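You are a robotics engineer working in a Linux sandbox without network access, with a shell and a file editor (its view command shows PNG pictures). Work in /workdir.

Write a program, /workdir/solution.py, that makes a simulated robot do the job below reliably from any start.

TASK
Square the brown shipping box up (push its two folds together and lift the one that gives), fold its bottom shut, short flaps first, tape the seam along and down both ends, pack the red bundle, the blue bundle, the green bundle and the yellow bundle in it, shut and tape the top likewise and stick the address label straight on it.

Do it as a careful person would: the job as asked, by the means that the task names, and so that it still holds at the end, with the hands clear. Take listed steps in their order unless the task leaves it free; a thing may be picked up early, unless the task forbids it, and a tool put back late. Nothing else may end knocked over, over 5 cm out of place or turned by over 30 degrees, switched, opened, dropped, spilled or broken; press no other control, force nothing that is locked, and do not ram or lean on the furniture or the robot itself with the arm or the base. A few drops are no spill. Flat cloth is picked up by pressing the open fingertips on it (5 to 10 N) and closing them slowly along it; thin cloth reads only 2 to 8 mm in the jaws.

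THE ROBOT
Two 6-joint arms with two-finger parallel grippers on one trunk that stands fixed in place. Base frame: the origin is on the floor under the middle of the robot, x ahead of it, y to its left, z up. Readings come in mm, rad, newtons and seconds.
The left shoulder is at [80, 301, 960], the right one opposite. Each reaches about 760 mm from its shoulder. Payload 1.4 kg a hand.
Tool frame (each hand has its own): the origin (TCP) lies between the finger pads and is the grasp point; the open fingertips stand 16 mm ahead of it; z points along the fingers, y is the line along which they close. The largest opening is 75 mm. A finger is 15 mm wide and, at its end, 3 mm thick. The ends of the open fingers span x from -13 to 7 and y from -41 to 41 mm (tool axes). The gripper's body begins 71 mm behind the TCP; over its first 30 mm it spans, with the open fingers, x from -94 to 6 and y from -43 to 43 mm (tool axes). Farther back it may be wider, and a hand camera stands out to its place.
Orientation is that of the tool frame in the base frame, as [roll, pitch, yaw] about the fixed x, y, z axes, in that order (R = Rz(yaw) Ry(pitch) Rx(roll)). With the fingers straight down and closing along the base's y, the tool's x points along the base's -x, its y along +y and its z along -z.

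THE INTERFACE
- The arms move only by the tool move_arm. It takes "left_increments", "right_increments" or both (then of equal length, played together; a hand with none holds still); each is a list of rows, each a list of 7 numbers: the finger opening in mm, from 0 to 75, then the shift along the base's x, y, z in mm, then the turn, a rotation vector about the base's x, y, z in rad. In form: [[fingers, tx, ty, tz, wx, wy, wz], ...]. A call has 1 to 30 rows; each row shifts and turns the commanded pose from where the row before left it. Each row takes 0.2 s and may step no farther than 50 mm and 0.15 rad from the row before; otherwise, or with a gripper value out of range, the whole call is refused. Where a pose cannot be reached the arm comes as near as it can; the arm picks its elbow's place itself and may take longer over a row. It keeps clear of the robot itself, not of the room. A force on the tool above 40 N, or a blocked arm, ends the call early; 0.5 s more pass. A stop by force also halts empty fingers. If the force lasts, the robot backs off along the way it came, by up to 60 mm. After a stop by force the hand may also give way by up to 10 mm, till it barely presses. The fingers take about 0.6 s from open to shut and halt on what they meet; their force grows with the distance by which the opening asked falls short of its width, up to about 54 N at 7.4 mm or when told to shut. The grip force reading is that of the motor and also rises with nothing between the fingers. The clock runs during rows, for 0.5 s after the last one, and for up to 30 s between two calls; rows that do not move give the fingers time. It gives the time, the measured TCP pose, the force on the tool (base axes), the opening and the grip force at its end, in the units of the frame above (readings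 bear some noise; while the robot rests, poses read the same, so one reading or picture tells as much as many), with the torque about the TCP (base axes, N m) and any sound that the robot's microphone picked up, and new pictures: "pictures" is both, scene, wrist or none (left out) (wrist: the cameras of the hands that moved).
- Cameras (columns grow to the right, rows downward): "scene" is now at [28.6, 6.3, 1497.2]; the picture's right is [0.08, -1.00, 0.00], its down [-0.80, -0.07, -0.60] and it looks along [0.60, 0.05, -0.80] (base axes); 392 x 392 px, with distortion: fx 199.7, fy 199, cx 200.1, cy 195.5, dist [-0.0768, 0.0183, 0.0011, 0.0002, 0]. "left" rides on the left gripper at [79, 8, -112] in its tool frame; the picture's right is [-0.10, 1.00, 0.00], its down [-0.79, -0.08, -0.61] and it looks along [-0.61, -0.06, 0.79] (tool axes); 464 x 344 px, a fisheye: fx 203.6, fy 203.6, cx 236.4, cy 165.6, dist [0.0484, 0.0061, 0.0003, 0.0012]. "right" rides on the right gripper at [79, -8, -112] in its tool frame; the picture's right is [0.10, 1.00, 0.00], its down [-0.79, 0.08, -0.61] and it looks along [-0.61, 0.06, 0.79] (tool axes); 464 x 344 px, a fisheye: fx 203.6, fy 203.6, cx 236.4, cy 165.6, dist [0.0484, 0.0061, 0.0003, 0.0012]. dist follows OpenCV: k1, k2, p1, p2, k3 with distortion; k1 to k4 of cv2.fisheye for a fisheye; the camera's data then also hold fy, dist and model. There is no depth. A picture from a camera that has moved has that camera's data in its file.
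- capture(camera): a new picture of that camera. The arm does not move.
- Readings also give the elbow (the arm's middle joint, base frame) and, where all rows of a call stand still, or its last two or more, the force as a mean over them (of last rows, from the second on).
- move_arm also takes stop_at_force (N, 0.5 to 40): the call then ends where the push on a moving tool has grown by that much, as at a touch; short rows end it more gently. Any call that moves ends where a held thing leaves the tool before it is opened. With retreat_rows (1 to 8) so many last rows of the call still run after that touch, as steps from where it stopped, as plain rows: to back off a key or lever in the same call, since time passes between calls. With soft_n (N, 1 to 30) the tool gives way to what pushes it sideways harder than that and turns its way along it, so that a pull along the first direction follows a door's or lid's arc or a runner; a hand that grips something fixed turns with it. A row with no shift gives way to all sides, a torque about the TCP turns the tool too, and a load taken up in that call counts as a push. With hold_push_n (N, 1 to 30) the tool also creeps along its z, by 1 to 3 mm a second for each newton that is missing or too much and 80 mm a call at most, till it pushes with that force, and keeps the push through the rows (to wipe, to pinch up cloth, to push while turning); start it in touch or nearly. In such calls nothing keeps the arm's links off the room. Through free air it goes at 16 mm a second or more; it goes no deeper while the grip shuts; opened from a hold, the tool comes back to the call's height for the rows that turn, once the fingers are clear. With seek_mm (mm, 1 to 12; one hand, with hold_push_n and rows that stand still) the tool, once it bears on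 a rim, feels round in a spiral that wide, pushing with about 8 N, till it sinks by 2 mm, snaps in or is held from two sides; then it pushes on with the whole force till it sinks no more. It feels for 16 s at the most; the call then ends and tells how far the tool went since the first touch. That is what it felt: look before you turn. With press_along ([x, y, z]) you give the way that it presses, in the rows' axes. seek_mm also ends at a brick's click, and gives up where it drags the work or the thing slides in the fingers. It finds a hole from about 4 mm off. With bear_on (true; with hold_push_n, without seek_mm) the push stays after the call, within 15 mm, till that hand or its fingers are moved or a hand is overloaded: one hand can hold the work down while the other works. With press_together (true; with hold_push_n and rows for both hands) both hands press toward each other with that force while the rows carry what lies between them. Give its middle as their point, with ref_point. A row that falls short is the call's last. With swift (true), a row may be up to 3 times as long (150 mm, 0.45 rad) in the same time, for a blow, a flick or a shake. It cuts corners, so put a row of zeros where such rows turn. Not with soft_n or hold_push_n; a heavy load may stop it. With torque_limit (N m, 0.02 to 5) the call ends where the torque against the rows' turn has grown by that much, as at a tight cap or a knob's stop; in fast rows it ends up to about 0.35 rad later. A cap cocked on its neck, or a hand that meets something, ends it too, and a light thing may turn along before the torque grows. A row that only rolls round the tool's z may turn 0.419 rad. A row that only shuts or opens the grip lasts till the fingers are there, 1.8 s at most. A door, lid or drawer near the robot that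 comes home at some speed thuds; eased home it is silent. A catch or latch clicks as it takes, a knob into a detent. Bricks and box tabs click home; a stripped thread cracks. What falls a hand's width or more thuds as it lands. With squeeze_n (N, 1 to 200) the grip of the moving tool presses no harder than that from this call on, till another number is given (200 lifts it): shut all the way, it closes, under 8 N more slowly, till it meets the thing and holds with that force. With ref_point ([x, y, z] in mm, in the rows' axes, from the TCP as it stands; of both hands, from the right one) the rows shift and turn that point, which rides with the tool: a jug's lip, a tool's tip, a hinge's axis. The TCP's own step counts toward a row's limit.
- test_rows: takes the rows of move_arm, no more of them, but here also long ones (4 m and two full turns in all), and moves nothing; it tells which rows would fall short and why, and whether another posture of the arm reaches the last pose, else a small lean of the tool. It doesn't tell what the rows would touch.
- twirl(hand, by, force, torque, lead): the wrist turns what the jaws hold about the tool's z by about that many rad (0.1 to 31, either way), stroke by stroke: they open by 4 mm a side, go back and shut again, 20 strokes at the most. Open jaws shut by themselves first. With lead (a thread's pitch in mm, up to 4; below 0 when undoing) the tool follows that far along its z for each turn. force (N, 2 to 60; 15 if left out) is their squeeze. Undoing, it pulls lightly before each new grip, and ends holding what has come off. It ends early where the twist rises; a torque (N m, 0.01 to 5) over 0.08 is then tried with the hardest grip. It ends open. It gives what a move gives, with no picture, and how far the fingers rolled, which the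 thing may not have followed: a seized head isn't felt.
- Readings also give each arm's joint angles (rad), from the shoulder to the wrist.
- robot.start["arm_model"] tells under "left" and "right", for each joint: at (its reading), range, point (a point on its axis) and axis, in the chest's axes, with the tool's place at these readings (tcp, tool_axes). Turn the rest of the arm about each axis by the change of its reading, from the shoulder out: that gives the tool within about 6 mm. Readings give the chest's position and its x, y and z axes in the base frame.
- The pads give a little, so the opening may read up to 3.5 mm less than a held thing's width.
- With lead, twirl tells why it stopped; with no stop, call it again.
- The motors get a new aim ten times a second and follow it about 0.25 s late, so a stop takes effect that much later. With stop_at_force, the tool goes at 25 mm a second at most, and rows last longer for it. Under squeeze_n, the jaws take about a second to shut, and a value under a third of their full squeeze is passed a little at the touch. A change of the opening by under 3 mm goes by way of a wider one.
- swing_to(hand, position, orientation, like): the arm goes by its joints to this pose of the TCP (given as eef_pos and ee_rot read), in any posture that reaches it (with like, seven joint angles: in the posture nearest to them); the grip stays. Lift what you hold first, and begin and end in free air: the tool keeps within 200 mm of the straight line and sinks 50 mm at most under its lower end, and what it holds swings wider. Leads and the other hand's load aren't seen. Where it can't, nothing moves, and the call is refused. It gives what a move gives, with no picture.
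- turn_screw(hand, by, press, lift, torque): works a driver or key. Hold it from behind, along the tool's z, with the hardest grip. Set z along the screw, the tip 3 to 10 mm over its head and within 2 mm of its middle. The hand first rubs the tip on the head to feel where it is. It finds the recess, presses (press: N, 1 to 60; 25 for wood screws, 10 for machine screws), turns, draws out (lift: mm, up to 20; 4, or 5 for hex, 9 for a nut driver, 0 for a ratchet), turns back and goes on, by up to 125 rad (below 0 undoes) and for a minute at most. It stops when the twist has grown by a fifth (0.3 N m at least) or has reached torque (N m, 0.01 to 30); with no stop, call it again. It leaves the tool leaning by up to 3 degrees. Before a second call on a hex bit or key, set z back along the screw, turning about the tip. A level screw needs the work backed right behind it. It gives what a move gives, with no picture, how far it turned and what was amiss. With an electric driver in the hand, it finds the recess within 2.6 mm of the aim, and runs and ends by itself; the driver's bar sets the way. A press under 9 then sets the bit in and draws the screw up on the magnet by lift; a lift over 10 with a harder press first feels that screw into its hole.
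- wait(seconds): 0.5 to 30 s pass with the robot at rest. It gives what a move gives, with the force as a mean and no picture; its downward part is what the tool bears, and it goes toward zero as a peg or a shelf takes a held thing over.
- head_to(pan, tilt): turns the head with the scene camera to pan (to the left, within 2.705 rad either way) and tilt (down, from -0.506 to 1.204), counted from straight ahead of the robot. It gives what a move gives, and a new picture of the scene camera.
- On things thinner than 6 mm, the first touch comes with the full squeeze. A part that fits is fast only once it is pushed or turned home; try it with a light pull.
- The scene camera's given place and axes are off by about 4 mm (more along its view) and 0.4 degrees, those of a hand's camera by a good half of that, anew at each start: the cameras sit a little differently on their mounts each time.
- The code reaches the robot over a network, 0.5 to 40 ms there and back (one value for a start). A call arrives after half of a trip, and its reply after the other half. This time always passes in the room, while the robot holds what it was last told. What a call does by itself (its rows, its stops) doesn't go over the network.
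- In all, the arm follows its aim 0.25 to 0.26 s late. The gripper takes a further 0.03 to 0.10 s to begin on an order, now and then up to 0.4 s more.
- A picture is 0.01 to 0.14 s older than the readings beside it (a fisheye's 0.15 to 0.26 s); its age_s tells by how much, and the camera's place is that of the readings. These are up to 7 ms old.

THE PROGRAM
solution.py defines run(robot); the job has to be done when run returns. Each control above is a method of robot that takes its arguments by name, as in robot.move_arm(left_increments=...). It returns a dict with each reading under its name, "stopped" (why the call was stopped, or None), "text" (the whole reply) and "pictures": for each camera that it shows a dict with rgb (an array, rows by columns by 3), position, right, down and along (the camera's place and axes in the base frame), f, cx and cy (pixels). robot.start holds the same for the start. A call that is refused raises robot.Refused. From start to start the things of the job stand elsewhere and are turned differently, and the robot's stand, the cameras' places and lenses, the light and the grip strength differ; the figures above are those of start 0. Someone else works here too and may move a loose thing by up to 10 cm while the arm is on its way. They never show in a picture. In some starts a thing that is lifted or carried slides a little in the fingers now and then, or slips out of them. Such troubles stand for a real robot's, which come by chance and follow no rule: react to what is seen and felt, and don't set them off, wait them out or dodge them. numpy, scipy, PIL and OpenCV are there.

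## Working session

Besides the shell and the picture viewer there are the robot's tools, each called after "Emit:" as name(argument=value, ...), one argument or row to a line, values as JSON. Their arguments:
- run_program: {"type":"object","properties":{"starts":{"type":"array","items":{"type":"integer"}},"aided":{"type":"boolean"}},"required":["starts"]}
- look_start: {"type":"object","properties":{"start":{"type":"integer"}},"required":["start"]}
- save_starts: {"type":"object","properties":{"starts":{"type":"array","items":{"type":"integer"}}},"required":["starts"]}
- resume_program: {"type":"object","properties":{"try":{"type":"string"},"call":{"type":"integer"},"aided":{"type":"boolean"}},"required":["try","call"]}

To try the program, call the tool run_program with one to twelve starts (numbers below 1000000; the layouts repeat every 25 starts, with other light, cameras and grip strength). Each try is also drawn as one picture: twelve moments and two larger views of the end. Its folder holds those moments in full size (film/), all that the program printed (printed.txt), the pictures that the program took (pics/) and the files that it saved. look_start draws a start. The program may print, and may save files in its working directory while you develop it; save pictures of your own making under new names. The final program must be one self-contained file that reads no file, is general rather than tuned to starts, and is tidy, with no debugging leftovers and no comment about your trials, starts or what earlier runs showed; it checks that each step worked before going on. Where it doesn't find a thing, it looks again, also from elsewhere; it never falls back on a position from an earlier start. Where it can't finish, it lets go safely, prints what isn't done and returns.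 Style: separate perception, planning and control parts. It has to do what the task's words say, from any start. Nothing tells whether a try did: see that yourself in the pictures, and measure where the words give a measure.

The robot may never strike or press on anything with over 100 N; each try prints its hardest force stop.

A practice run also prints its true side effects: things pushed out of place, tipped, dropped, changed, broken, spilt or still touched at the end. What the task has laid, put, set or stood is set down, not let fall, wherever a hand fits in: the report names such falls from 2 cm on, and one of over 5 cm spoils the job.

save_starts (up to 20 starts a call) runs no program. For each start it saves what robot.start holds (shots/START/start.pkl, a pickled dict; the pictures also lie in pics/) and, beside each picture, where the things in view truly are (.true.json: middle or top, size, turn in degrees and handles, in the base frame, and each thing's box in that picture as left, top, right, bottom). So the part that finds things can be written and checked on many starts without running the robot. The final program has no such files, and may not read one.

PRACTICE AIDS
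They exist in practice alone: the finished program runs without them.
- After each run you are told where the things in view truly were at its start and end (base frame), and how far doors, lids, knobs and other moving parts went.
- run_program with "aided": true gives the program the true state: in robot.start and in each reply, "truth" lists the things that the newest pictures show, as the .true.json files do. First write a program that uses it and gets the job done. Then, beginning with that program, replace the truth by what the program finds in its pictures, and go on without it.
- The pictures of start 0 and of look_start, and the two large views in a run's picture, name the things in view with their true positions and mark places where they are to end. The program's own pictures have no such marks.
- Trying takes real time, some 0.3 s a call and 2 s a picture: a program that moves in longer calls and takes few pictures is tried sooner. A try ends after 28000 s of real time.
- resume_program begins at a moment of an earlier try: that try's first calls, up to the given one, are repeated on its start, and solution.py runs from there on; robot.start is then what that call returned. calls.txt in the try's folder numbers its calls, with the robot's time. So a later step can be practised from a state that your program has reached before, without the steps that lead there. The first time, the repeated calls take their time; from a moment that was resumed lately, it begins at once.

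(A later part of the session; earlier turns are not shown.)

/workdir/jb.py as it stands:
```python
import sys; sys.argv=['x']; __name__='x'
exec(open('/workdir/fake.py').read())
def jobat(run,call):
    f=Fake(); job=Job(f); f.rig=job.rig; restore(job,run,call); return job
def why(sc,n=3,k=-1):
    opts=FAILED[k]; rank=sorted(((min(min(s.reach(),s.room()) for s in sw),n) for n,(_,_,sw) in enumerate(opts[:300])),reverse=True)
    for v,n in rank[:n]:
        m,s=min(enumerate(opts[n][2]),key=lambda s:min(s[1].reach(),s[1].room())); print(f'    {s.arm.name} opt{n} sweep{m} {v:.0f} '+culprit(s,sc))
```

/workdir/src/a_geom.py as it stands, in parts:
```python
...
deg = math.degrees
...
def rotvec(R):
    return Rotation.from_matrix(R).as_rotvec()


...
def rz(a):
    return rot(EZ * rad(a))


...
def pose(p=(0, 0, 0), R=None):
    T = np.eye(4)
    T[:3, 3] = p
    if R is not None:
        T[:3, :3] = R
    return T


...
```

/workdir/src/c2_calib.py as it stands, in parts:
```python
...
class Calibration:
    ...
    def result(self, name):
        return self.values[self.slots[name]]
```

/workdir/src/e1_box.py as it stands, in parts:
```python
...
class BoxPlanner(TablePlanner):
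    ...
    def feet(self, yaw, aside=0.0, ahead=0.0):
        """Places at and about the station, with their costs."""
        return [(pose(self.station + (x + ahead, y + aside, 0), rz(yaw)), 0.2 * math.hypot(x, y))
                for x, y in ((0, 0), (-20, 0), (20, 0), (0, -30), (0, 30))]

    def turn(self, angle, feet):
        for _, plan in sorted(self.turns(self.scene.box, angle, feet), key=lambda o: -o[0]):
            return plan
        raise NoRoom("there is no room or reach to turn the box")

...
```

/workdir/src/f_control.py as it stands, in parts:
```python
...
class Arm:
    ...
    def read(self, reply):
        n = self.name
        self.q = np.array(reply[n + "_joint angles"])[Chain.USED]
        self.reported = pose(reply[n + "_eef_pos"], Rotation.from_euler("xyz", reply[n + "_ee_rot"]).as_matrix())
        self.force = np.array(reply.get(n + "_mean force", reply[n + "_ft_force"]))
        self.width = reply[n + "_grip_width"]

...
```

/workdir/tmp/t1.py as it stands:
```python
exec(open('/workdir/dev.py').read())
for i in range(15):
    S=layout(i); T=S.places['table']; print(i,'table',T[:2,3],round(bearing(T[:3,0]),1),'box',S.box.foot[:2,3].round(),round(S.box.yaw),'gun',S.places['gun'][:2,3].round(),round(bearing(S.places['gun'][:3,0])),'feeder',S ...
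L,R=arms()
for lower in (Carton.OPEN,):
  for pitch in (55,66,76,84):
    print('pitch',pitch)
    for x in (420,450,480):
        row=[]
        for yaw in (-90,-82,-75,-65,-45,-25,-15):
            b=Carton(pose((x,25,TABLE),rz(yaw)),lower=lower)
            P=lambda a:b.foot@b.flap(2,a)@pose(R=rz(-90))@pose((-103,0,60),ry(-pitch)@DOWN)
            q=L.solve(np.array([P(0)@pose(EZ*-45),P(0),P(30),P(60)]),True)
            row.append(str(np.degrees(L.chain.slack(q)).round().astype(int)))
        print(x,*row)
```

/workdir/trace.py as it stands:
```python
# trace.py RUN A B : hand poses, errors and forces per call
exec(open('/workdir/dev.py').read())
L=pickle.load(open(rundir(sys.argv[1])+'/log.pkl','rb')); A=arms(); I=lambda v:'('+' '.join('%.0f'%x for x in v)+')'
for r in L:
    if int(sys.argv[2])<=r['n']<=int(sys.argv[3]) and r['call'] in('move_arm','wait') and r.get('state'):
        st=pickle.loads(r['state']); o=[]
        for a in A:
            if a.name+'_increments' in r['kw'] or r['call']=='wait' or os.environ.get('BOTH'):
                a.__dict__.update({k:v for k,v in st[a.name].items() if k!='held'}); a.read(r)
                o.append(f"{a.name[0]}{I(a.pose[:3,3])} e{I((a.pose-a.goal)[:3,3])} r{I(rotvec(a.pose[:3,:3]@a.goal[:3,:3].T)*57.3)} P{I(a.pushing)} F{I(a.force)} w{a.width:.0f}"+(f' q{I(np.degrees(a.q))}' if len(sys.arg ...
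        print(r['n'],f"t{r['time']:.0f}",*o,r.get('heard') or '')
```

```bash
cd /workdir && cat src/b_things.py src/c3_eyes.py
```

```text
# ============================================================================
# Shapes of the things (mm)
# ============================================================================
TABLE = 740.0
BUNDLES = ("red", "blue", "green", "yellow")
NAMES = {"box": "box", "gun": "tape gun", "feeder": "label feeder", **{c: c + " bundle" for c in BUNDLES}}
HANDS = ("left", "right")
OPEN, SHUT = 75.0, 0.0              # of the jaws
EASE = np.zeros(3)                  # no push
DOWN = aim(-EZ, -EX)                # tool axes with the fingers straight down
TIP = vec(0, 0, 16)                 # between the fingertips, in the tool frame
NAIL = vec(6, 0, 16)                # the fingertips' edge on the camera side
KNUCKLE = vec(-13, 0, 16)           # and on the other side
RIGHT_NAIL = NAIL - EY * OPEN / 2
GRIPPING = 34                       # degrees; fingertips that lean farther than this on a surface slide over it
ROLLER = vec(235, -30, 0)           # in the tape gun's frame: origin in the handle, x toward the head


class Block:
    """A cuboid part of a thing."""
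    UNIT = lattice((-1, 1), (-1, 1), (-1, 1))

    def __init__(self, place, size, colour=None):
        self.place = pose(place) if len(place) == 3 else place
        self.half, self.colour = np.asarray(size, float) / 2, colour

    def at(self, frame):
        return type(self)(frame @ self.place, 2 * self.half, self.colour)

    def corners(self):
        return apply(self.place, self.UNIT * self.half)

    def filling(self, spacing=18):
        points = apply(self.place, lattice(*(np.linspace(-h, h, 2 + int(2 * h / spacing)) for h in self.half)))
        return np.vstack([self.corners(), points[self.distance(points) < 0.1]])

    def excess(self, local):
        return np.abs(local) - self.half

    def distance(self, points):
        d = self.excess(apply(inv(self.place), points))
        return np.sqrt((np.maximum(d, 0) ** 2).sum(-1)) + np.minimum(d.max(-1), 0)


class Drum(Block):
    """A round part, with its axis along z."""
    UNIT = np.array([(math.cos(a), math.sin(a), z) for a in np.arange(20) * np.pi / 10 for z in (-1, 1)])

    def excess(self, local):
        return np.stack([np.hypot(local[..., 0], local[..., 1]), np.abs(local[..., 2])], -1) - self.half[1:]


def bundle_parts(colour):
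    return [Block((0, 0, 0), (135, 45, 34)), *(Block((0, y, 0), (38, 0, 34), colour) for y in (-22.5, 22.5)),
            Block((-9, 0, 17), (117, 43, 0), "white"), Drum((45, 0, 17), (44, 44, 0), "white"),
            Block((0, 0, 17), (38, 45, 0), colour), Block((-57, 0, 17), (7, 40, 0), colour)]


LABEL = Block((0, 0, 0), (114, 76, 0), "white")
LEAFLET = Block(pose(R=ry(29)) @ pose((0, 0, 151.5)), (0, 422, 303))
PARTS = {
    "table": [Block((360, 0, -25), (720, 1300, 50))],
    "leaflet": [LEAFLET],
    "feeder": [Block((27, 0, -38), (118, 120, 74), "dark"), LABEL, Block((-45, 0, -38), (20, 72, 74))],
    "label": [Block((5, 0, -12), (104, 76, 28))],       # as it droops from the jaws
    "gun": [Block((135, -20, -27), (230, 25, 4)), Block((225, -15, 0), (25, 40, 54)), Drum(ROLLER, (24, 24, 54)),
            Drum((129, 27, 0), (110, 110, 48), "orange"), Drum((129, 27, 25), (76, 76, 2), "blue"),
            Block((0, 0, 0), (122, 22, 32), "blue")],
    **{colour: bundle_parts(colour) for colour in BUNDLES},
}
BODY = [Block((40, 0, 760), (250, 870, 200)), Drum((-45, 0, 1200), (70, 70, 700))]


class Carton:
    """The box, in the frame of its foot on the table. Its middle has x along the seam, z toward the upper flaps."""
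    LENGTH, WIDTH, HEIGHT, FLAP, CARD = 248.0, 178.0, 102.0, 86.0, 4.0
    OPEN, AJAR, SHUT = (0, 0, 0, 0), (88, 88, 51, 51), (90, 90, 90, 90)   # flaps at +x, -x, +y, -y
    HINGES = [pose(R=rz(turn)) @ pose((out, 0, up))
              for turn, out, up in ((0, 122, 47), (180, 122, 47), (90, 87, 51), (-90, 87, 51))]
    LYING = ry(-90) @ rz(-90)       # on a long wall, with the z end toward the robot
    FLAT = 2.0                      # the angle between the walls at a fold, before squaring

    def __init__(self, foot, stance=np.eye(3), shear=90.0, upper=OPEN, lower=OPEN):
        self.foot, self.stance, self.shear, self.upper, self.lower = foot, stance, shear, upper, lower
        panels = [p.at(pose(R=stance)) for p in self.panels()]
        height = -min(p.corners()[:, 2].min() for p in panels)
        self.parts = [p.at(pose(EZ * height)) for p in panels]
        self.middle = pose(EZ * height, stance)
        self.lid = self.middle @ pose(EZ * (self.HEIGHT + self.CARD) / 2)      # the middle of the shut upper face
        self.yaw, self.upright = bearing(foot[:3, 0]), abs(stance[2, 2]) > 0.9

    def changed(self, **changes):
        fields = {k: getattr(self, k) for k in ("foot", "stance", "shear", "upper", "lower")}
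        return Carton(**{**fields, **changes})

    def bent(self, k, angle):
        return self.changed(upper=(*self.upper[:k], angle, *self.upper[k + 1:]))

    def panels(self):
        lean = rz(self.shear - 90)
        for k, hinge in enumerate(self.HINGES):
            out = hinge[:3, 0]
            inside = pose(120 * out, lean @ hinge[:3, :3]) if k < 2 else pose(lean @ out * 85, hinge[:3, :3])
            wall, span = inside @ pose(EX * self.CARD / 2), (174 if k < 2 else 244)
            yield Block(wall, (self.CARD, span, 2 * hinge[2, 3]), "brown")
            for end, angle in ((np.eye(3), self.upper[k]), (rx(180), self.lower[k])):
                flap = wall @ pose(R=end) @ pose(EZ * hinge[2, 3], ry(-angle)) @ pose(EZ * self.FLAP / 2)
                yield Block(flap, (self.CARD, span - 8, self.FLAP), "brown")

    def raised(self, shear):
        """The lying box at another shear, with the wall that it lies on where it is."""
        slide = 85 * (math.cos(rad(self.shear)) - math.cos(rad(shear)))
        return self.changed(foot=self.foot @ pose(EY * slide), shear=shear)

    def settled(self):
        """The same box; if it stands on an end, described from the end that is up."""
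        if not self.upright:
            return self
        foot = self.foot @ pose(R=rz(wrap(bearing(self.stance[:, 0]) + 45, 180) - 45))
        ends = (self.shear, self.upper, self.lower) if self.stance[2, 2] > 0 else (180 - self.shear, self.lower, self.upper)
        return Carton(foot, np.eye(3), *ends)

    def flap(self, k, angle):
        """The frame of upper flap k when folded in by angle: z from its hinge to its rim, x outward."""
        return self.middle @ self.HINGES[k] @ pose(R=ry(-angle))


FLAT_BOX = Carton(pose(), Carton.LYING, Carton.FLAT)


class Scene:
    """Where the things were last seen or put."""

    def __init__(self):
        self.places = {"table": pose((200, 0, TABLE + 85))}     # till it is seen: the table with all that is on it
        self.box, self.packed = None, {}                        # packed things lie in the frame of the box's foot

    def knows(self, name):
        return self.box is not None if name == "box" else name in self.places or name in self.packed

    def frame(self, name):
        if name in self.packed:
            return self.box.foot @ self.packed[name]
        return self.box.foot if name == "box" else self.places[name]

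    def parts(self, name):
        return (self.box or FLAT_BOX).parts if name == "box" else PARTS[name]

    def put(self, name, place):
        if name == "box":
            self.box = (self.box or FLAT_BOX).changed(foot=place)
        else:
            self.places[name] = place

    def on_table(self, place):
        return self.only("table")[0].distance(vec(*place[:2, 3], TABLE)) < 90

    def only(self, *names):
        return [p.at(self.frame(name)) for name in names if self.knows(name) for p in self.parts(name)]

    def blocks(self, *without):
        return self.only(*(name for name in (*self.places, "box") if name not in without))


@lru_cache(64)
def hand_outline(width):
    """Points on the fingers, the gripper's body and the camera, in the tool frame."""
    parts = []
    for s in np.linspace(0, 1, 8):
        across = vec(width / 2, width / 2 + 3 + 27 * s)
        parts.append(lattice(np.linspace(-13 - 77 * s, 6, 2 + int(6 * s)), np.r_[across, -across], [16 - 71 * s]))
    parts.append(lattice(np.linspace(-94, 6, 7), np.linspace(-45, 45, 6), [-71, -101]))
    turn = np.linspace(0, 2 * np.pi, 10, endpoint=False)
    parts += [np.c_[34 * np.cos(turn) - 44, 34 * np.sin(turn), np.full(10, z)] for z in (-118, -135)]
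    parts.append(lattice([73, 97], [-14, 0, 14], [-103, -127]))
    parts.append(lattice(np.arange(10, 70, 12), [-5, 5], [-118]))
    return np.vstack(parts)


LIMB_RADII = np.r_[np.full(6, 45.0), np.full(6, 38.0), 42, 42, 36]


def limb_outline(points, axes, sense):
    """Middles of balls that fill the upper arm (the first six), the forearm and the wrist."""
    s = np.linspace(0, 1, 6, endpoint=False)[:, None]
    shoulder, elbow, knuckle, wrist = (points[..., k:k + 1, :] for k in (1, 2, 3, 4))
    motor = wrist - 45 * sense * axes[..., 4:5, :]
    return np.concatenate([shoulder + s * (elbow - shoulder), elbow + s * (knuckle - elbow), knuckle, wrist, motor], -2)


# ============================================================================
# Perception: keeping the scene up to date
# ============================================================================
class Eyes:
    """Finds the things in views and notes them in the scene."""
    # where on the table a thing is sought: height of its frame, middle and half size of the region, turns
    REGIONS = {"box": ((260, 0, 0), (400, 520), range(-45, 46, 5)),
               "gun": ((300, -300, 29), (380, 420), range(0, 360, 10)),
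               "feeder": ((250, -370, 75), (300, 270), range(-60, 61, 10)),
               **{colour: ((300, 230, 17), (340, 460), range(0, 360, 15)) for colour in BUNDLES}}
    SURE = {"box": 0.7, "gun": 0.45, "feeder": 0.72, **{colour: 0.42 for colour in BUNDLES}}

    def __init__(self, scene):
        self.scene, self.lit_card = scene, None

    def survey(self, view):
        """Find the furniture, in a view that the arms keep out of."""
        self.scene.places.update(table=find_table(view), leaflet=find_leaflet(view))

    def find(self, name, views):
        """Fit a thing where it is thought to be, else search for it. Gives the sighting, if there is one."""
        scene = self.scene
        parts, others = scene.parts(name), scene.blocks(name, "table")
        middle, half, turns = self.REGIONS[name]
        around, expected = scene.places["table"] @ pose(middle), None
        if scene.knows(name):
            expected = Sighting(views, lambda: parts, scene.frame(name), others)
            if name == "box":
                around, half = scene.frame(name), (380, 380)

        def credible(sighting):
            hidden = expected and expected.shown < 0.6
            strayed = expected and gap(sighting.place, scene.frame(name))[0] > 130
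            return sighting.shown > 0.5 and scene.on_table(sighting.place) and not (strayed and hidden)

        sightings = [expected] if expected else []
        confirmed = expected and expected.worth > self.SURE[name] + 0.12 and (
            name == "box" or expected.shown > 0.6 and gap(expected.place, scene.frame(name))[0] < 25)
        if not confirmed:
            guesses = [place for view in views for place in likely_places(view, parts, around, half, turns, others)]
            sightings += filter(credible, (Sighting(views, lambda: parts, guess, others) for guess in guesses))
        best = max(sightings, key=lambda s: s.worth * (0.5 + 0.5 * s.shown) + 0.08 * (s is expected), default=None)
        if not best or best.worth < self.SURE[name]:
            return None
        scene.put(name, best.place)
        return best

    def brightness(self, view, box):
        """Of the box's top, against the table's."""
        height = max(part.corners()[:, 2].max() for part in box.parts)
        top = apply(box.foot, lattice(range(-60, 61, 10), range(-60, 61, 10), [height]))
        table = apply(self.scene.places["table"], lattice(range(30, 400, 20), range(-600, 600, 20), [0]))
        return np.divide(*(np.median(view.sample(points[None]).mean(-1)) for points in (top, table)))

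    def turned(self, view, after, before):
        """Whether the box was turned. Its outlines are alike, but an open end looks dark, and a shut one taped."""
        def fit(box):
            sighting = Sighting([view], lambda: box.parts, box.foot, self.scene.blocks("box", "table"))
            box = box.changed(foot=sighting.place)
            lit = ramp(self.brightness(view, box) / self.lit_card, 0.98, 1.14)
            if box.upright and box.upper == box.SHUT:
                return sighting.worth + 0.2 * ramp(self.tape(view, box).mean(), 0.3, 0.8), box
            return sighting.worth + 0.06 * (1 - lit if box.upright else lit), box

        worths, boxes = zip(*map(fit, (after, before)))
        best = int(worths[1] > worths[0] + 0.03)
        self.scene.box = boxes[best]
        return not best

    @staticmethod
    def grasp(arm, views):
        """The tool's pose in the frame of what it holds, which may have slid between the pads."""
        pads = pose(R=rx(90))
        parts = [part.at(inv(pads)) for part in arm.held]
        sighting = Sighting(views, lambda: parts, arm.pose @ pads)
        return arm.grasp @ pads @ inv(sighting.place) @ arm.pose if sighting.worth > 0.4 else arm.grasp

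    def packed(self, name, views, place):
        """Whether a bundle shows in the box, near the place."""
        sighting = Sighting(views, lambda: PARTS[name], place)
        local = inv(self.scene.box.foot) @ sighting.place
        if sighting.worth > 0.25 and (np.abs(local[:2, 3]) < (100, 70)).all():
            self.scene.packed[name] = local
        return name in self.scene.packed

    @staticmethod
    def tape(view, box):
        """Where tape shows over the seam: at points from the lid's far end on, and last on the near wall."""
        seam = np.vstack([lattice(np.arange(110, -111, -10), [0], [0]), lattice([-box.LENGTH / 2], [0], (-14, -24, -34))])
        points = apply(box.foot @ box.lid, seam[:, None] + np.outer((-6, 6, -65, -50, 50, 65), EY))
        red, green, _ = np.moveaxis(view.sample(points, view.balanced), -1, 0) + 1
        redder = (red / green)[:, :2].min(1) / np.median((red / green)[:, 2:], axis=1)
        return np.r_[redder[:-3] > 1.12, redder[-3:].mean() > 1.035]        # seen at a slant, it looks pale

    def label_taken(self, views):
        """Whether the feeder's top shows dark where the label lay."""
        points = apply(self.scene.frame("feeder"), lattice(range(-10, 51, 10), range(-25, 26, 10), [0]))[None]
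        return sum(np.sum(np.sign(view.sample(points).mean(-1) - 0.85 * np.median(view.rgb[view.clear > 0]))
                          * view.sample(points, view.clear)) for view in views) <= 0

    @staticmethod
    def label(views, guess):
        """The label's frame, if it shows near the guess."""
        sighting = Sighting(views, lambda: [LABEL], guess)
        return sighting.place if sighting.worth > 0.5 else None

    def shear(self, views, guesses):
        """Fit the box with the angle between its walls left open, from the best of some guessed boxes."""
        def fit(box):
            return Sighting(views, lambda a: box.changed(shear=a).parts, box.foot, others, [box.shear], [4])

        others = self.scene.blocks("box", "table")
        best = max(map(fit, guesses), key=lambda s: s.worth)
        self.scene.box = guesses[0].changed(foot=best.place, shear=best.unknowns[0])
        return self.scene.box.shear
```

```bash
cd /workdir && python3 trace.py 061_start26 97 108; python3 trace.py 061_start54 141 152;  python3 trace.py 061_start57 110 121; cat jb.py > tmp/t1.py; cat >> tmp/t1.py <<'E'
import re
for run in sorted(glob.glob('/workdir/runs/06[01]*')):
    r=run.split('/')[-1]; txt=open(run+'/out.txt').read()
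    n=int(re.search(r'== 4 .*\[(\d+)\]',txt)[1])-11
    job=jobat(r,n)
    try: p=job.plan.turn(90,[(job.plan.folding_place @ pose(R=rz(90)), -8), *job.plan.feet(9)])
    except Exception as e: print(r,e); continue
    b=job.scene.box
    print(r,'from',b.foot[:2,3].round(),round(b.yaw),'to',p.result.foot[:2,3].round(),round(p.result.yaw),'tilt',round(deg(np.linalg.norm(rotvec(p.way[-1][:3,:3]@p.way[0][:3,:3].T)))),[ (t.local[:3,2]).round(2) for t in p.touches], re.search(r' 3: .*(lw=\d+)',txt)[1])
E
python3 tmp/t1.py
```

```text
98 t157 l(422 279 826) e(-3 -2 -0) r(-0 0 -0) P(0 0 0) F(-0 1 2) w20 r(451 -60 828) e(2 -0 1) r(-0 -0 -0) P(0 0 0) F(-1 -0 2) w20 
99 t158 l(422 279 826) e(-3 -2 -0) r(-0 0 -0) P(0 0 0) F(-1 0 3) w20 r(451 -60 829) e(2 -0 2) r(-0 -1 -0) P(0 0 0) F(-1 -1 3) w20 
100 t159 l(424 280 827) e(-1 -0 0) r(-0 0 -0) P(0 0 0) F(-2 -0 2) w20 r(449 -60 826) e(1 0 -1) r(-0 -0 -0) P(0 0 0) F(-1 -1 2) w20 
101 t160 l(430 253 828) e(2 2 1) r(0 -0 -0) P(0 0 0) F(-1 1 1) w20 r(446 -30 825) e(-1 0 -1) r(0 0 0) P(0 0 0) F(-1 -2 3) w20 
102 t162 l(430 251 828) e(2 0 1) r(-0 0 -0) P(1 -7 0) F(-1 7 1) w20 r(445 -27 826) e(-1 3 -0) r(1 0 0) P(-1 7 0) F(-1 -8 3) w20 
103 t168 l(435 129 923) e(-2 -3 8) r(-1 -0 -1) P(2 -7 0) F(-3 8 3) w20 r(499 -141 924) e(4 2 9) r(1 -1 -1) P(-2 7 -0) F(3 -6 4) w20 
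104 t169 l(435 129 922) e(-2 -3 7) r(-1 -0 -1) P(2 -7 0) F(-2 9 4) w20 r(500 -141 923) e(4 2 8) r(1 -1 -1) P(-2 7 -0) F(3 -6 3) w20 
105 t171 l(437 132 916) e(0 -0 1) r(-1 -0 -0) P(0 0 0) F(0 1 2) w20 r(498 -146 915) e(2 -2 -0) r(0 -1 -0) P(0 0 0) F(1 -0 2) w20 
106 t172 l(432 162 913) e(1 1 -2) r(-0 1 1) P(0 0 0) F(-2 -2 0) w20 r(504 -173 915) e(2 -0 -0) r(-0 -0 -1) P(0 0 0) F(-7 1 0) w20 
142 t209 l(435 261 825) e(0 1 -2) r(0 0 0) P(0 0 0) F(-1 0 1) w21 r(450 -82 829) e(3 -0 2) r(0 0 0) P(0 0 0) F(-2 -1 3) w20 
143 t209 l(435 260 825) e(1 1 -2) r(0 0 0) P(0 0 0) F(-2 1 2) w21 r(449 -81 828) e(2 0 1) r(0 -0 0) P(0 0 0) F(0 -1 2) w20 
144 t210 l(435 259 826) e(0 -0 -2) r(-0 0 0) P(0 0 0) F(0 0 2) w21 r(449 -80 830) e(2 1 3) r(0 -1 0) P(0 0 0) F(1 0 2) w20 
145 t212 l(435 229 829) e(-0 -1 1) r(-0 -0 -1) P(0 0 0) F(0 2 2) w21 r(444 -52 825) e(-1 -1 -2) r(-0 0 -0) P(0 0 0) F(-2 -0 3) w20 
146 t213 l(436 227 829) e(1 -3 2) r(-0 -0 -1) P(0 -7 0) F(1 8 2) w21 r(444 -51 825) e(-2 1 -2) r(0 0 -0) P(-0 7 0) F(-1 -8 2) w20 
147 t219 l(444 160 920) e(-2 -3 5) r(-1 -0 -0) P(1 -7 0) F(-1 7 3) w21 r(494 -113 925) e(5 1 10) r(2 -1 -1) P(-1 7 -0) F(0 -6 4) w20 
148 t220 l(443 160 920) e(-2 -3 5) r(-1 -0 -0) P(1 -7 0) F(-2 7 3) w21 r(494 -113 926) e(5 1 11) r(2 -1 -0) P(-1 7 -0) F(1 -5 4) w20 
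149 t222 l(446 162 918) e(1 -2 3) r(-1 -0 0) P(0 0 0) F(-0 1 2) w21 r(492 -118 912) e(4 -4 -3) r(0 -0 -0) P(0 0 0) F(-0 -0 1) w20 
150 t223 l(443 191 917) e(3 -2 2) r(-1 -1 0) P(0 0 0) F(-3 -2 0) w21 r(495 -145 915) e(2 -1 0) r(0 0 -0) P(0 0 0) F(-6 1 -0) w20 
111 t177 l(410 259 826) e(1 2 -2) r(0 0 -0) P(0 0 0) F(-0 1 2) w20 r(417 -84 827) e(3 1 -1) r(0 -0 0) P(0 0 0) F(-1 0 3) w20 
112 t178 l(408 258 825) e(-1 1 -2) r(-0 1 0) P(0 0 0) F(-0 1 -0) w20 r(417 -84 827) e(3 1 -0) r(0 -0 0) P(0 0 0) F(1 -0 -0) w20 
113 t179 l(409 256 826) e(0 -1 -1) r(0 -0 -0) P(0 0 0) F(0 2 2) w20 r(415 -84 827) e(0 1 -1) r(0 -0 0) P(0 0 0) F(2 0 -0) w20 
114 t180 l(409 227 829) e(-0 0 1) r(-0 0 -0) P(0 0 0) F(-0 2 2) w20 r(412 -58 826) e(-2 -4 -2) r(-0 1 -0) P(0 0 0) F(-1 -1 2) w20 
115 t182 l(409 225 829) e(0 -2 2) r(-0 0 0) P(0 -7 0) F(-0 8 1) w20 r(413 -57 826) e(-1 -2 -1) r(-0 1 -1) P(-0 7 0) F(-1 -9 2) w20 
116 t188 l(409 163 915) e(-1 -0 -0) r(0 1 -0) P(1 -7 0) F(-1 7 1) w20 r(456 -115 917) e(2 -0 2) r(-0 -0 -0) P(-1 7 -0) F(2 -5 2) w20 
117 t189 l(409 163 913) e(-1 -1 -2) r(0 1 -0) P(1 -7 0) F(-1 7 1) w20 r(456 -115 916) e(2 -0 1) r(-0 -0 -0) P(-1 7 -0) F(2 -5 2) w20 
118 t191 l(410 164 912) e(-0 1 -3) r(0 1 -0) P(0 0 0) F(-0 1 1) w20 r(455 -118 911) e(1 -3 -4) r(-1 -0 -0) P(0 0 0) F(0 -0 1) w20 
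119 t192 l(408 193 915) e(3 -0 -0) r(0 -0 0) P(0 0 0) F(-4 -2 1) w20 r(462 -144 916) e(3 0 1) r(-0 -0 -0) P(0 0 0) F(-5 1 0) w20 
060_start25 from [461.  76.] 4 to [435.  25.] -81 tilt 80 [array([ 0.4 , -0.89, -0.22]), array([ 0.53,  0.83, -0.19])] lw=89
060_start27 from [455.  89.] 0 to [435.  25.] -81 tilt 71 [array([ 0.5 , -0.83, -0.26]), array([ 0.51,  0.83, -0.22])] lw=86
060_start28 from [463. 104.] 1 to [415.  25.] -81 tilt 80 [array([ 0.39, -0.83, -0.41]), array([ 0.53,  0.83, -0.19])] lw=87
060_start29 from [471.  93.] 3 to [470.  25.] -81 tilt 70 [array([ 0.5 , -0.83, -0.26]), array([ 0.53,  0.83, -0.19])] lw=87
060_start30 from [454.  81.] 1 to [415.  25.] -81 tilt 80 [array([ 0.5 , -0.83, -0.26]), array([ 0.5 ,  0.83, -0.26])] lw=87
060_start31 from [463.  71.] 2 to [435.  25.] -81 tilt 80 [array([ 0.4 , -0.89, -0.22]), array([ 0.43,  0.89, -0.16])] lw=88
060_start32 from [446.  87.] 1 to [435.  25.] -81 tilt 70 [array([ 0.5 , -0.83, -0.26]), array([ 0.5 ,  0.83, -0.26])] lw=86
060_start33 from [465.  68.] 5 to [435.  25.] -81 tilt 80 [array([ 0.5 , -0.83, -0.26]), array([ 0.44,  0.89, -0.12])] lw=88
060_start34 from [464.  82.] 3 to [435.  25.] -81 tilt 80 [array([ 0.5 , -0.83, -0.26]), array([ 0.53,  0.83, -0.19])] lw=89
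060_start35 from [465.  92.] 1 to [415.  25.] -81 tilt 80 [array([ 0.5 , -0.83, -0.26]), array([ 0.5 ,  0.83, -0.26])] lw=90
060_start36 from [462.  67.] 5 to [435.  25.] -81 tilt 80 [array([ 0.5 , -0.83, -0.26]), array([ 0.53,  0.83, -0.19])] lw=89
060_start37 from [465.  68.] -2 to [435.  25.] -81 tilt 71 [array([ 0.5 , -0.83, -0.26]), array([ 0.48,  0.83, -0.29])] lw=89
061_start26 from [475. 113.] 4 to [470.  -5.] -78 tilt 70 [array([ 0.54, -0.83, -0.14]), array([ 0.54,  0.83, -0.14])] lw=80
061_start38 from [449. 111.] -2 to [415.  25.] -81 tilt 71 [array([ 0.5 , -0.83, -0.26]), array([ 0.45,  0.83, -0.34])] lw=89
061_start39 from [465.  86.] 2 to [435.  25.] -81 tilt 80 [array([ 0.45, -0.83, -0.34]), array([ 0.41,  0.89, -0.19])] lw=90
061_start50 from [465.  77.] 4 to [435.  25.] -81 tilt 80 [array([ 0.4 , -0.89, -0.22]), array([ 0.44,  0.89, -0.12])] lw=88
061_start52 from [455.  84.] 2 to [435.  25.] -81 tilt 70 [array([ 0.5 , -0.83, -0.26]), array([ 0.51,  0.83, -0.22])] lw=87
061_start53 from [462. 105.] 0 to [435.  25.] -81 tilt 70 [array([ 0.5 , -0.83, -0.26]), array([ 0.51,  0.83, -0.22])] lw=88
061_start54 from [478.  90.] 2 to [470.  25.] -81 tilt 70 [array([ 0.5 , -0.83, -0.26]), array([ 0.53,  0.83, -0.19])] lw=80
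061_start55 from [459.  84.] -2 to [435.  25.] -81 tilt 71 [array([ 0.5 , -0.83, -0.26]), array([ 0.4 ,  0.89, -0.22])] lw=92
061_start56 from [463.  79.] 2 to [435.  25.] -81 tilt 80 [array([ 0.4 , -0.89, -0.22]), array([ 0.51,  0.83, -0.22])] lw=89
061_start57 from [449.  87.] 1 to [435.  25.] -81 tilt 70 [array([ 0.5 , -0.83, -0.26]), array([ 0.5 ,  0.83, -0.26])] lw=85
061_start58 from [459.  68.] 3 to [435.  25.] -81 tilt 80 [array([ 0.5 , -0.83, -0.26]), array([ 0.53,  0.83, -0.19])] lw=90
061_start59 from [464.  84.] 2 to [435.  25.] -81 tilt 80 [array([ 0.4 , -0.89, -0.22]), array([ 0.53,  0.83, -0.19])] lw=90
```

```bash
cd /workdir && cat src/f_control.py src/g0_handling.py
```

```text
# ============================================================================
# Control
# ============================================================================
class Arm:
    """One arm: its calibrated kinematics, its readings and what it was last told."""
    FLEX = np.radians([0, 0.055, 0.02, 0.45, 0, 0])      # unsensed bending, rad per N m
    PLAY = np.radians([0, 0, 0, 0, 0.3, 0.45])           # play that a load takes up
    LAG = vec(5, 7, 10, 10, 11, 10) / 1000               # how far friction lets a joint trail,
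    LOAD_LAG = vec(1.5, 1.5, 1.5, 6, 6, 6) / 1000        # and by how much more for each N m
    DROOP = vec(0, 2, 5, 0, 0, 0) / 1000
    STIFFNESS = vec(80, 80, 80, 10, 10, 10)              # N m per rad

    def __init__(self, name, model, reply):
        self.name = name
        self.side = 1 if name == "left" else -1
        self.chain = Chain(model, np.array(reply["chest position"]))
        self.offsets, self.shift, self.mount = np.zeros(6), np.zeros(3), np.eye(4)
        self.carry(None)
        self.push_point = TIP
        self.trim = np.zeros(6)
        self.read(reply)
        self.grip = min(self.width, OPEN)
        self.rebase()

    def read(self, reply):
        n = self.name
        self.q = np.array(reply[n + "_joint angles"])[Chain.USED]
        self.reported = pose(reply[n + "_eef_pos"], Rotation.from_euler("xyz", reply[n + "_ee_rot"]).as_matrix())
        self.force = np.array(reply.get(n + "_mean force", reply[n + "_ft_force"]))
        self.width = reply[n + "_grip_width"]

    def carry(self, thing, grasp=None, load=None):
        """Note what the hand holds: its name, the tool's pose in its frame, and its middle and weight."""
        self.thing, self.grasp = thing, grasp
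        self.held = [part.at(inv(grasp)) for part in PARTS[thing]] if thing else []
        self.load = load and (apply(inv(grasp), load[0]), load[1])

    @property
    def idle(self):
        return not (self.thing or self.push.any())

    @property
    def burdened(self):
        return bool(self.load) and self.load[1] > 2

    def rebase(self):
        """Take the arm's aim to be where it now stands."""
        self.aimed, self.trend = self.q.copy(), np.zeros(6)
        self.push = self.pushing = EASE     # force to exert, in base axes, and how far it has been built up
        self.told = self.chain.forward(self.q)[0]

    def torques(self, q, own=True):
        T, points, axes = self.chain.forward(q)
        weights = [((T @ (*self.load[0], 1))[..., :3], self.load[1], 6)] if self.load else []
        if own:
            weights += [((T @ (-40, 0, -110, 1))[..., :3], 8.8, 6), (points[..., 4, :], 3.9, 4),
                        (points[..., 3, :], 5.9, 3), (points[..., 2, :], 12.8, 2)]
        torque = np.zeros(np.shape(q))
        for place, newtons, joints in weights:
            lever = (place[..., None, :] - points) / 1000
            torque += newtons * (lever[..., 0] * axes[..., 1] - lever[..., 1] * axes[..., 0]) * (np.arange(6) < joints)
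        return torque

    def sag(self, q):
        torque = self.torques(q)
        return self.FLEX * torque + self.PLAY * np.tanh(torque / 0.1)

    def yielding(self, q, arrived):
        """How far beyond q the motors have to aim in order to get there, or to stay once friction helps."""
        T, points, axes = self.chain.forward(q)
        pushing = np.cross(axes, apply(T, self.push_point) - points) @ self.pushing / 1000
        bearing_up = pushing - self.torques(q, own=False)
        trend = -0.6 * np.tanh(bearing_up / 0.2) if arrived else self.trend
        friction = (self.LAG + self.LOAD_LAG * np.abs(pushing - self.torques(q))) * trend
        return self.trim - self.DROOP + friction + bearing_up / self.STIFFNESS

    def pose_at(self, q):
        return pose(self.shift) @ self.chain.forward(q + self.offsets + self.sag(q))[0]

    @property
    def pose(self):
        return self.pose_at(self.q)

    @property
    def goal(self):
        return self.pose_at(self.aimed)

    def solve(self, T, rough=False):
        """Joint readings that put the true tool at T; out of range if there are none."""
        q = self.chain.inverse(pose(-self.shift) @ T) - self.offsets
        return q if rough else q - self.sag(q)

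    def nearest(self, T):
        return self.chain.within(self.solve(T), 0.08)

    def outline(self, track, width=None, held=None):
        """Middles and radii of balls that outline the arm, the hand and what it holds, for each posture."""
        T, points, axes = self.chain.forward(track + self.offsets + self.sag(track))
        local = np.vstack([hand_outline(round(self.width if width is None else width)),
                           *(p.filling() for p in (self.held if held is None else held))])
        middles = np.concatenate([limb_outline(points, axes, self.chain.sense), apply(T, local)], -2)
        return middles + self.shift, np.r_[LIMB_RADII, np.zeros(len(local))]

    def row(self, q, push=None, arrived=False):
        """The next row of a move, so that the joints come to rest at q."""
        if push is not None:
            self.push = push
        self.trend = np.clip(self.trend + (q - self.aimed) / 0.006, -1, 1)
        self.trim = self.trim * math.exp(-np.abs(q - self.aimed).max() / 0.5)
        self.aimed = q
        change = self.push - self.pushing
        self.pushing = self.pushing + change * min(1, 3.0 / max(np.linalg.norm(change), 0.1))
        ahead = self.chain.within(q + self.yielding(q, arrived), 0.015)
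        T, before = self.chain.forward(ahead)[0], self.told
        far, turn = gap(before, T)
        self.told = T = blend(before, T, min(1, 49 / max(far, 1), 0.147 / max(turn, 0.01)))
        return [float(v) for v in (self.grip, *(T[:3, 3] - before[:3, 3]), *rotvec(T[:3, :3] @ before[:3, :3].T))]


class Rig:
    """Both arms and the cameras, in true (calibrated) coordinates."""

    def __init__(self, robot, scene):
        self.robot, self.scene = robot, scene
        self.arms = {h: Arm(h, robot.start["arm_model"][h], robot.start) for h in HANDS}
        self.left, self.right = self.arms["left"], self.arms["right"]
        self.head_mount = np.eye(4)
        self.reply, self.heard, self.adrift, self.rested = robot.start, "", set(), True

    def note(self, reply):
        self.heard += str(reply.get("heard") or "")
        if "left_eef_pos" in reply:
            self.reply = reply
            for arm in self.arms.values():
                arm.read(reply)
        return reply

    def adopt(self, calibration):
        self.head_mount = calibration.error(calibration.result("scene"))
        for name, arm in self.arms.items():
            arm.offsets, arm.shift, mount = np.split(calibration.result(name), (6, 9))
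            arm.mount = calibration.error(mount)

    def turn_head(self, pan):
        self.note(self.robot.head_to(pan=pan, tilt=0.99))
        self.wait(0.5)

    def view(self, camera, show_held=False):
        if camera != "scene" and not self.rested:       # its pictures come late, and would show the arm still swinging
            self.wait(0.5)
        view = View(self.note(self.robot.capture(camera=camera))["pictures"][camera], camera)
        if camera == "scene":
            view.pose = view.nominal @ self.head_mount
        else:
            arm = self.arms[camera]
            view.q, view.nominal = arm.q + arm.sag(arm.q), inv(arm.reported) @ view.pose
            view.pose = arm.pose @ view.nominal @ arm.mount
        for arm in self.arms.values():
            view.hide(*arm.outline(arm.q, held=() if show_held else None))
        return view

    def play(self, tracks, rest=0, **options):
        """Run tracks ({arm: [(joints, push), ...]}) together."""
        count = max(len(t) for t in tracks.values()) + rest
        for first in range(0, count, 28):
            part = {a: [t[min(i, len(t) - 1)] for i in range(first, min(first + 28, count))] for a, t in tracks.items()}
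            stopped, aims = self.send(part, **options)
            if stopped and "blocked;" in stopped and any(a.burdened for a in self.arms.values()):
                stopped, _ = self.send({arm: [end] * 6 for arm, end in aims.items()})   # its sag may pass for a block
            if stopped:
                raise Trouble(f"the robot stopped a move ({stopped})")

    def send(self, tracks, **options):
        """One call. Tells why it was stopped, if it was, and where the arms were to end."""
        rows = {arm: [arm.row(*stop) for stop in track] for arm, track in tracks.items()}
        if any(arm.burdened for arm in tracks):
            for arm in tracks:
                rows[arm] += [arm.row(arm.aimed), arm.row(arm.aimed, arrived=arm.burdened)]
        aims = {arm: (arm.aimed, arm.push) for arm in self.arms.values()}
        reply = self.note(self.robot.move_arm(**{a.name + "_increments": r for a, r in rows.items()}, **options))
        self.rested = False
        stopped = reply["stopped"] or ("out of reach" if "hand out of reach" in reply["text"] else None)
        if stopped:
            self.adrift = set(self.arms.values())
            for arm in self.adrift:
                if f"({arm.name} hand): the held thing left" in stopped:
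                    arm.carry(None)
                arm.rebase()
        return stopped, aims

    def anchor(self):
        """Rows count from the robot's commanded pose, which a stop leaves uncertain: set it outright."""
        for arm in sorted(self.adrift, key=lambda a: a.side):
            with suppress(self.robot.Refused):
                turn = Rotation.from_matrix(arm.told[:3, :3]).as_euler("xyz")
                reply = self.robot.swing_to(hand=arm.name, position=arm.told[:3, 3].tolist(), orientation=turn.tolist(),
                                            like=list(self.reply[arm.name + "_joint angles"]))
                if not self.note(reply)["stopped"]:
                    self.adrift.remove(arm)

    def move(self, paths, step=30.0, **options):
        """Straight lines through {arm: stop or stops}, by step mm a row. A stop is a pose or (pose, push)."""
        stops = {a: [(a.goal, a.push)] for a in paths}
        for arm, path in paths.items():
            for stop in path if isinstance(path, list) else [path]:
                stops[arm].append(stop if isinstance(stop, tuple) else (stop, stops[arm][-1][1]))
        tracks = {a: [] for a in paths}
        for k in range(1, max(len(p) for p in stops.values())):
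            legs = {a: (*p[min(k - 1, len(p) - 1)], *p[min(k, len(p) - 1)]) for a, p in stops.items()}
            far, turn, harder = np.max([(*gap(A, B), np.linalg.norm(b - a)) for A, a, B, b in legs.values()], axis=0)
            count = max(1, math.ceil(max(far / step, turn / min(0.12, step / 200), harder / 3)))
            for arm, (A, push_a, B, push_b) in legs.items():
                for s in np.arange(1, count + 1) / count:
                    q = arm.solve(blend(A, B, s))
                    if arm.chain.slack(q) < -0.1:
                        raise Trouble(f"the {arm.name} arm can't reach {B[:3, 3].round()}")
                    tracks[arm].append((arm.chain.within(q), (1 - s) * push_a + s * push_b))
        self.play(tracks, **options)

    def withdraw(self, arm, *shifts):
        """Stop pushing, and go through places shifted from here, or as near to them as the joints allow."""
        way = [arm.pose_at(arm.nearest(shifted(arm.goal, shift))) for shift in shifts]
        self.move({arm: [(arm.goal, EASE), *way]}, 20)

    def travel(self, goals, without=()):
        """Go to tool poses ({arm: pose}) by a way that touches nothing."""
        self.anchor()
        ends = {arm: arm.solve(T) for arm, T in goals.items() if np.greater(gap(arm.goal, T), (1, 0.01)).any()}
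        for arm, q in ends.items():
            if arm.chain.slack(q) < -0.05:
                raise NoRoom(f"the {arm.name} arm can't reach {goals[arm][:3, 3].round()}")
        for stage in routes((self.left, self.right), ends, self.scene.blocks(*without)):
            self.play({arm: list(zip(track[1:])) for arm, track in stage.items()}, rest=1)

    def jaws(self, widths, rows=3, **options):
        for arm, width in widths.items():
            arm.grip = float(width)
        self.play({a: [(a.aimed,)] * rows for a in widths}, **options)

    def press(self, pushes, rest=1):
        """Change the pushes ({arm: force}) on the spot."""
        self.move({arm: (arm.goal, push) for arm, push in pushes.items()}, rest=rest)

    def wait(self, seconds):
        self.note(self.robot.wait(seconds=seconds))
        self.rested = True

    def settle(self, *arms, within=2.0, rounds=2):
        """In free air: take out what the arms still lie off their goals."""
        for _ in range(rounds):
            off = [a for a in arms if max(np.multiply(gap(a.pose, a.goal), (1, 120))) > within]
            if not off:
                return
            for arm in off:
                arm.trim = arm.trim + 0.8 * (arm.aimed - arm.q)
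            self.play({a: [(a.aimed,)] for a in off})


# ============================================================================
# Control: looking, grasping and recovering
# ============================================================================
class Handler:
    """What all steps of the job share."""
    GRIPPED = {"gun": (22, (110, 10, 0), 4.0), **{c: (44, (0, 0, 0), 0.8) for c in BUNDLES}}   # width, middle, weight

    def __init__(self, robot):
        self.scene = Scene()
        self.rig, self.eyes = Rig(robot, self.scene), Eyes(self.scene)
        self.arms = self.left, self.right = self.rig.left, self.rig.right
        self.plan = Planner(self.left, self.right, self.scene)

    def attempt(self, step, *args, tries=4):
        """Do a step; if it goes wrong, let go and begin it anew from what is seen."""
        for remaining in reversed(range(tries)):
            try:
                return step(*args)
            except Trouble as trouble:
                if not remaining or isinstance(trouble, Spoilt):
                    raise
                print(f"Trying again: {trouble}.")
                self.let_go()

    def let_go(self):
        """Stop pushing, back off, and set down whatever is still held."""
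        rig = self.rig
        for arm in self.arms:
            if arm.load and arm.width < self.GRIPPED[arm.thing][0] / 2:
                arm.carry(None)
            arm.grip = arm.grip if arm.thing else max(arm.grip, min(arm.width + 14, OPEN))
        with suppress(Trouble):
            rig.press({arm: EASE for arm in self.arms}, rest=3)
        with suppress(Trouble):
            rig.move({arm: self.plan.way_out(arm) for arm in self.arms}, step=15)
        for arm in 3 * self.arms:
            if arm.load:
                with suppress(Trouble):
                    self.set_aside(arm)
        with suppress(Trouble):
            self.park(*(arm for arm in self.arms if not arm.thing))

    def park(self, *arms):
        self.rig.travel({arm: self.plan.parked(arm) for arm in arms})

    def views(self, *arms, show_held=False):
        return [self.rig.view(camera, show_held) for camera in ("scene", *(arm.name for arm in arms))]

    def locate(self, name, *arms):
        """Find a thing with the scene camera and these arms' cameras. If need be, look from elsewhere, and tell so."""
        rig = self.rig
        if name == "box":       # the hands' cameras are too close to it to be of much use
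            sighting = self.eyes.find(name, self.views())
            if sighting and sighting.shown > 0.4:
                return True
        if self.eyes.find(name, self.views(*arms)):
            return True
        self.park(*(arm for arm in self.arms if arm.idle))
        (arm, lookouts), found = self.plan.lookouts(name), self.eyes.find(name, self.views())
        for lookout in lookouts if arm.idle else ():
            with suppress(NoRoom):
                if not found:
                    rig.travel({arm: lookout})
                    found = self.eyes.find(name, self.views(arm))
                    self.park(arm)
        for pan in (0.45 * arm.side, -0.45 * arm.side):
            if not found:
                rig.turn_head(pan)
                found = self.eyes.find(name, self.views())
                rig.turn_head(0.0)
        if not found:
            raise Trouble(f"the {NAMES[name]} isn't to be seen")
        return False

    def approach(self, name, planning, *args):
        """Bring the hands close to a thing, and look again from there: it may have been moved meanwhile."""
        self.locate(name)
        for _ in range(4):
            plan, before = planning(*args), self.scene.frame(name)
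            self.hover(plan, before)
            if self.locate(name, *plan.arms) and np.less(gap(before, self.scene.frame(name)), (18, 0.12)).all():
                plan = planning(*args)
                if np.greater([gap(t.arm.goal, t.at(self.scene.frame(name), 1)) for t in plan.touches], (45, 0.3)).any():
                    self.hover(plan, self.scene.frame(name))
                self.reach(plan, self.scene.frame(name), 1)
                self.rig.settle(*plan.arms)
                return plan
        raise Trouble(f"the {NAMES[name]} doesn't stay where it was seen")

    def hover(self, plan, frame):
        goals = {arm: self.plan.parked(arm) for arm in self.arms if arm.idle}
        for touch in plan.touches:
            goals[touch.arm], touch.arm.grip = touch.at(frame, 1), touch.width
        self.rig.travel(goals)

    def reach(self, plan, frame, off=0.0, step=15, **options):
        for touch in plan.touches:
            touch.arm.grip = touch.width
        self.rig.move({t.arm: t.at(frame, off) for t in plan.touches}, step, **options)

    def follow(self, plan, step=15):
        self.rig.move({t.arm: [t.at(frame) for frame in plan.way] for t in plan.touches}, step, rest=2)

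    def pick(self, name, planning, *args):
        plan = self.approach(name, planning, *args)
        (touch,), (arm,), frame = plan.touches, plan.arms, self.scene.frame(name)
        self.reach(plan, frame, rest=1)
        if arm.pose[2, 3] > arm.goal[2, 3] + 13:
            raise Trouble(f"the fingers came down on top of the {NAMES[name]}")
        self.rig.settle(arm, within=3)
        self.rig.jaws({arm: SHUT}, rows=5)
        width, middle, weight = self.GRIPPED[name]
        if not width * 0.7 < arm.width < width + 6:
            raise Trouble(f"the jaws shut to {arm.width:.0f} mm on the {NAMES[name]}")
        del self.scene.places[name]
        arm.carry(name, touch.local, (middle, weight))
        self.rig.move({arm: [shifted(touch.at(frame), EZ * 20), touch.at(frame, 1)]}, 15)
        return plan

    def check_grasp(self, arm):
        grasp = self.eyes.grasp(arm, self.views(arm, show_held=True))
        far, turn = gap(grasp, arm.grasp)
        arm.carry(arm.thing, grasp, self.GRIPPED[arm.thing][1:])
        if far > 30 or turn > 0.25:
            raise Trouble(f"the {NAMES[arm.thing]} has slid in the jaws")

    def put(self, arm, place):
        name = arm.thing
        touch = Touch(arm, arm.grasp, arm.width + 16)
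        self.rig.travel({arm: touch.at(place, 1)})
        self.rig.settle(arm)
        self.rig.move({arm: [shifted(touch.at(place), EZ * 20), shifted(touch.at(place), -EZ)]}, 12, rest=1)
        self.release(arm, touch.width)
        self.scene.put(name, place)
        self.rig.move({arm: touch.at(place, 1)}, 20)

    def release(self, arm, width):
        arm.carry(None)
        self.rig.press({arm: EASE})
        self.rig.jaws({arm: width})

    def set_aside(self, arm):
        grasp = [(0, Touch(arm, arm.grasp, arm.width + 16))]
        places = self.plan.free_places(arm.thing, self.plan.work_zone())
        places += [(place, cost + 40) for place, cost in self.plan.free_places(arm.thing, [])]
        self.put(arm, self.plan.move(arm.thing, places, grasp).way[0])

    def shift(self, name, zone, for_use=False):
        """Take a bundle or the gun out of the zone, or at least nearer."""
        try:
            plan = self.pick(name, lambda: self.plan.move(name, self.plan.free_places(name, zone, for_use)))
        except NoRoom:
            if name == "gun" or self.plan.grasps(name):
                raise
            self.drag(name, self.approach(name, self.plan.rake, name, zone), 5)
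        else:
            self.put(plan.arms[0], plan.way[0])

    def clear(self, zone, names):
        """Make room: move these things out of the zone, as far as that can be done."""
        shifts = dict.fromkeys(names, 0)
        while True:
            self.park(*self.arms)
            view = self.views()
            blocking = [n for n in names if self.eyes.find(n, view) and self.plan.in_the_way(n, zone) and shifts[n] < 3]
            for name in sorted(blocking, key=shifts.get):
                with suppress(NoRoom):
                    self.shift(name, zone)
                    shifts[name] += 1
                    break
            else:
                return

    def drag(self, name, plan, newtons):
        """Press on a thing and slide it over the table."""
        frame = self.scene.frame(name)
        self.reach(plan, frame, step=12)
        for arm in plan.arms:
            arm.push_point = NAIL
        self.rig.press({arm: -EZ * newtons for arm in plan.arms}, rest=2)
        ahead = {t.arm: (t.at(plan.way[-1]) - t.at(frame))[:3, 3] for t in plan.touches}
        self.rig.press({arm: newtons * (0.3 * way / max(np.linalg.norm(way), 20) - EZ) for arm, way in ahead.items()}, rest=0)
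        self.follow(plan, 12)
        self.rig.press({arm: -EZ * newtons for arm in plan.arms})
        self.rig.press({arm: EASE for arm in plan.arms})
        self.scene.put(name, plan.way[-1])
        self.rig.move({t.arm: [shifted(t.arm.goal, EZ * 15), t.at(plan.way[-1], 1)] for t in plan.touches}, 15)
```

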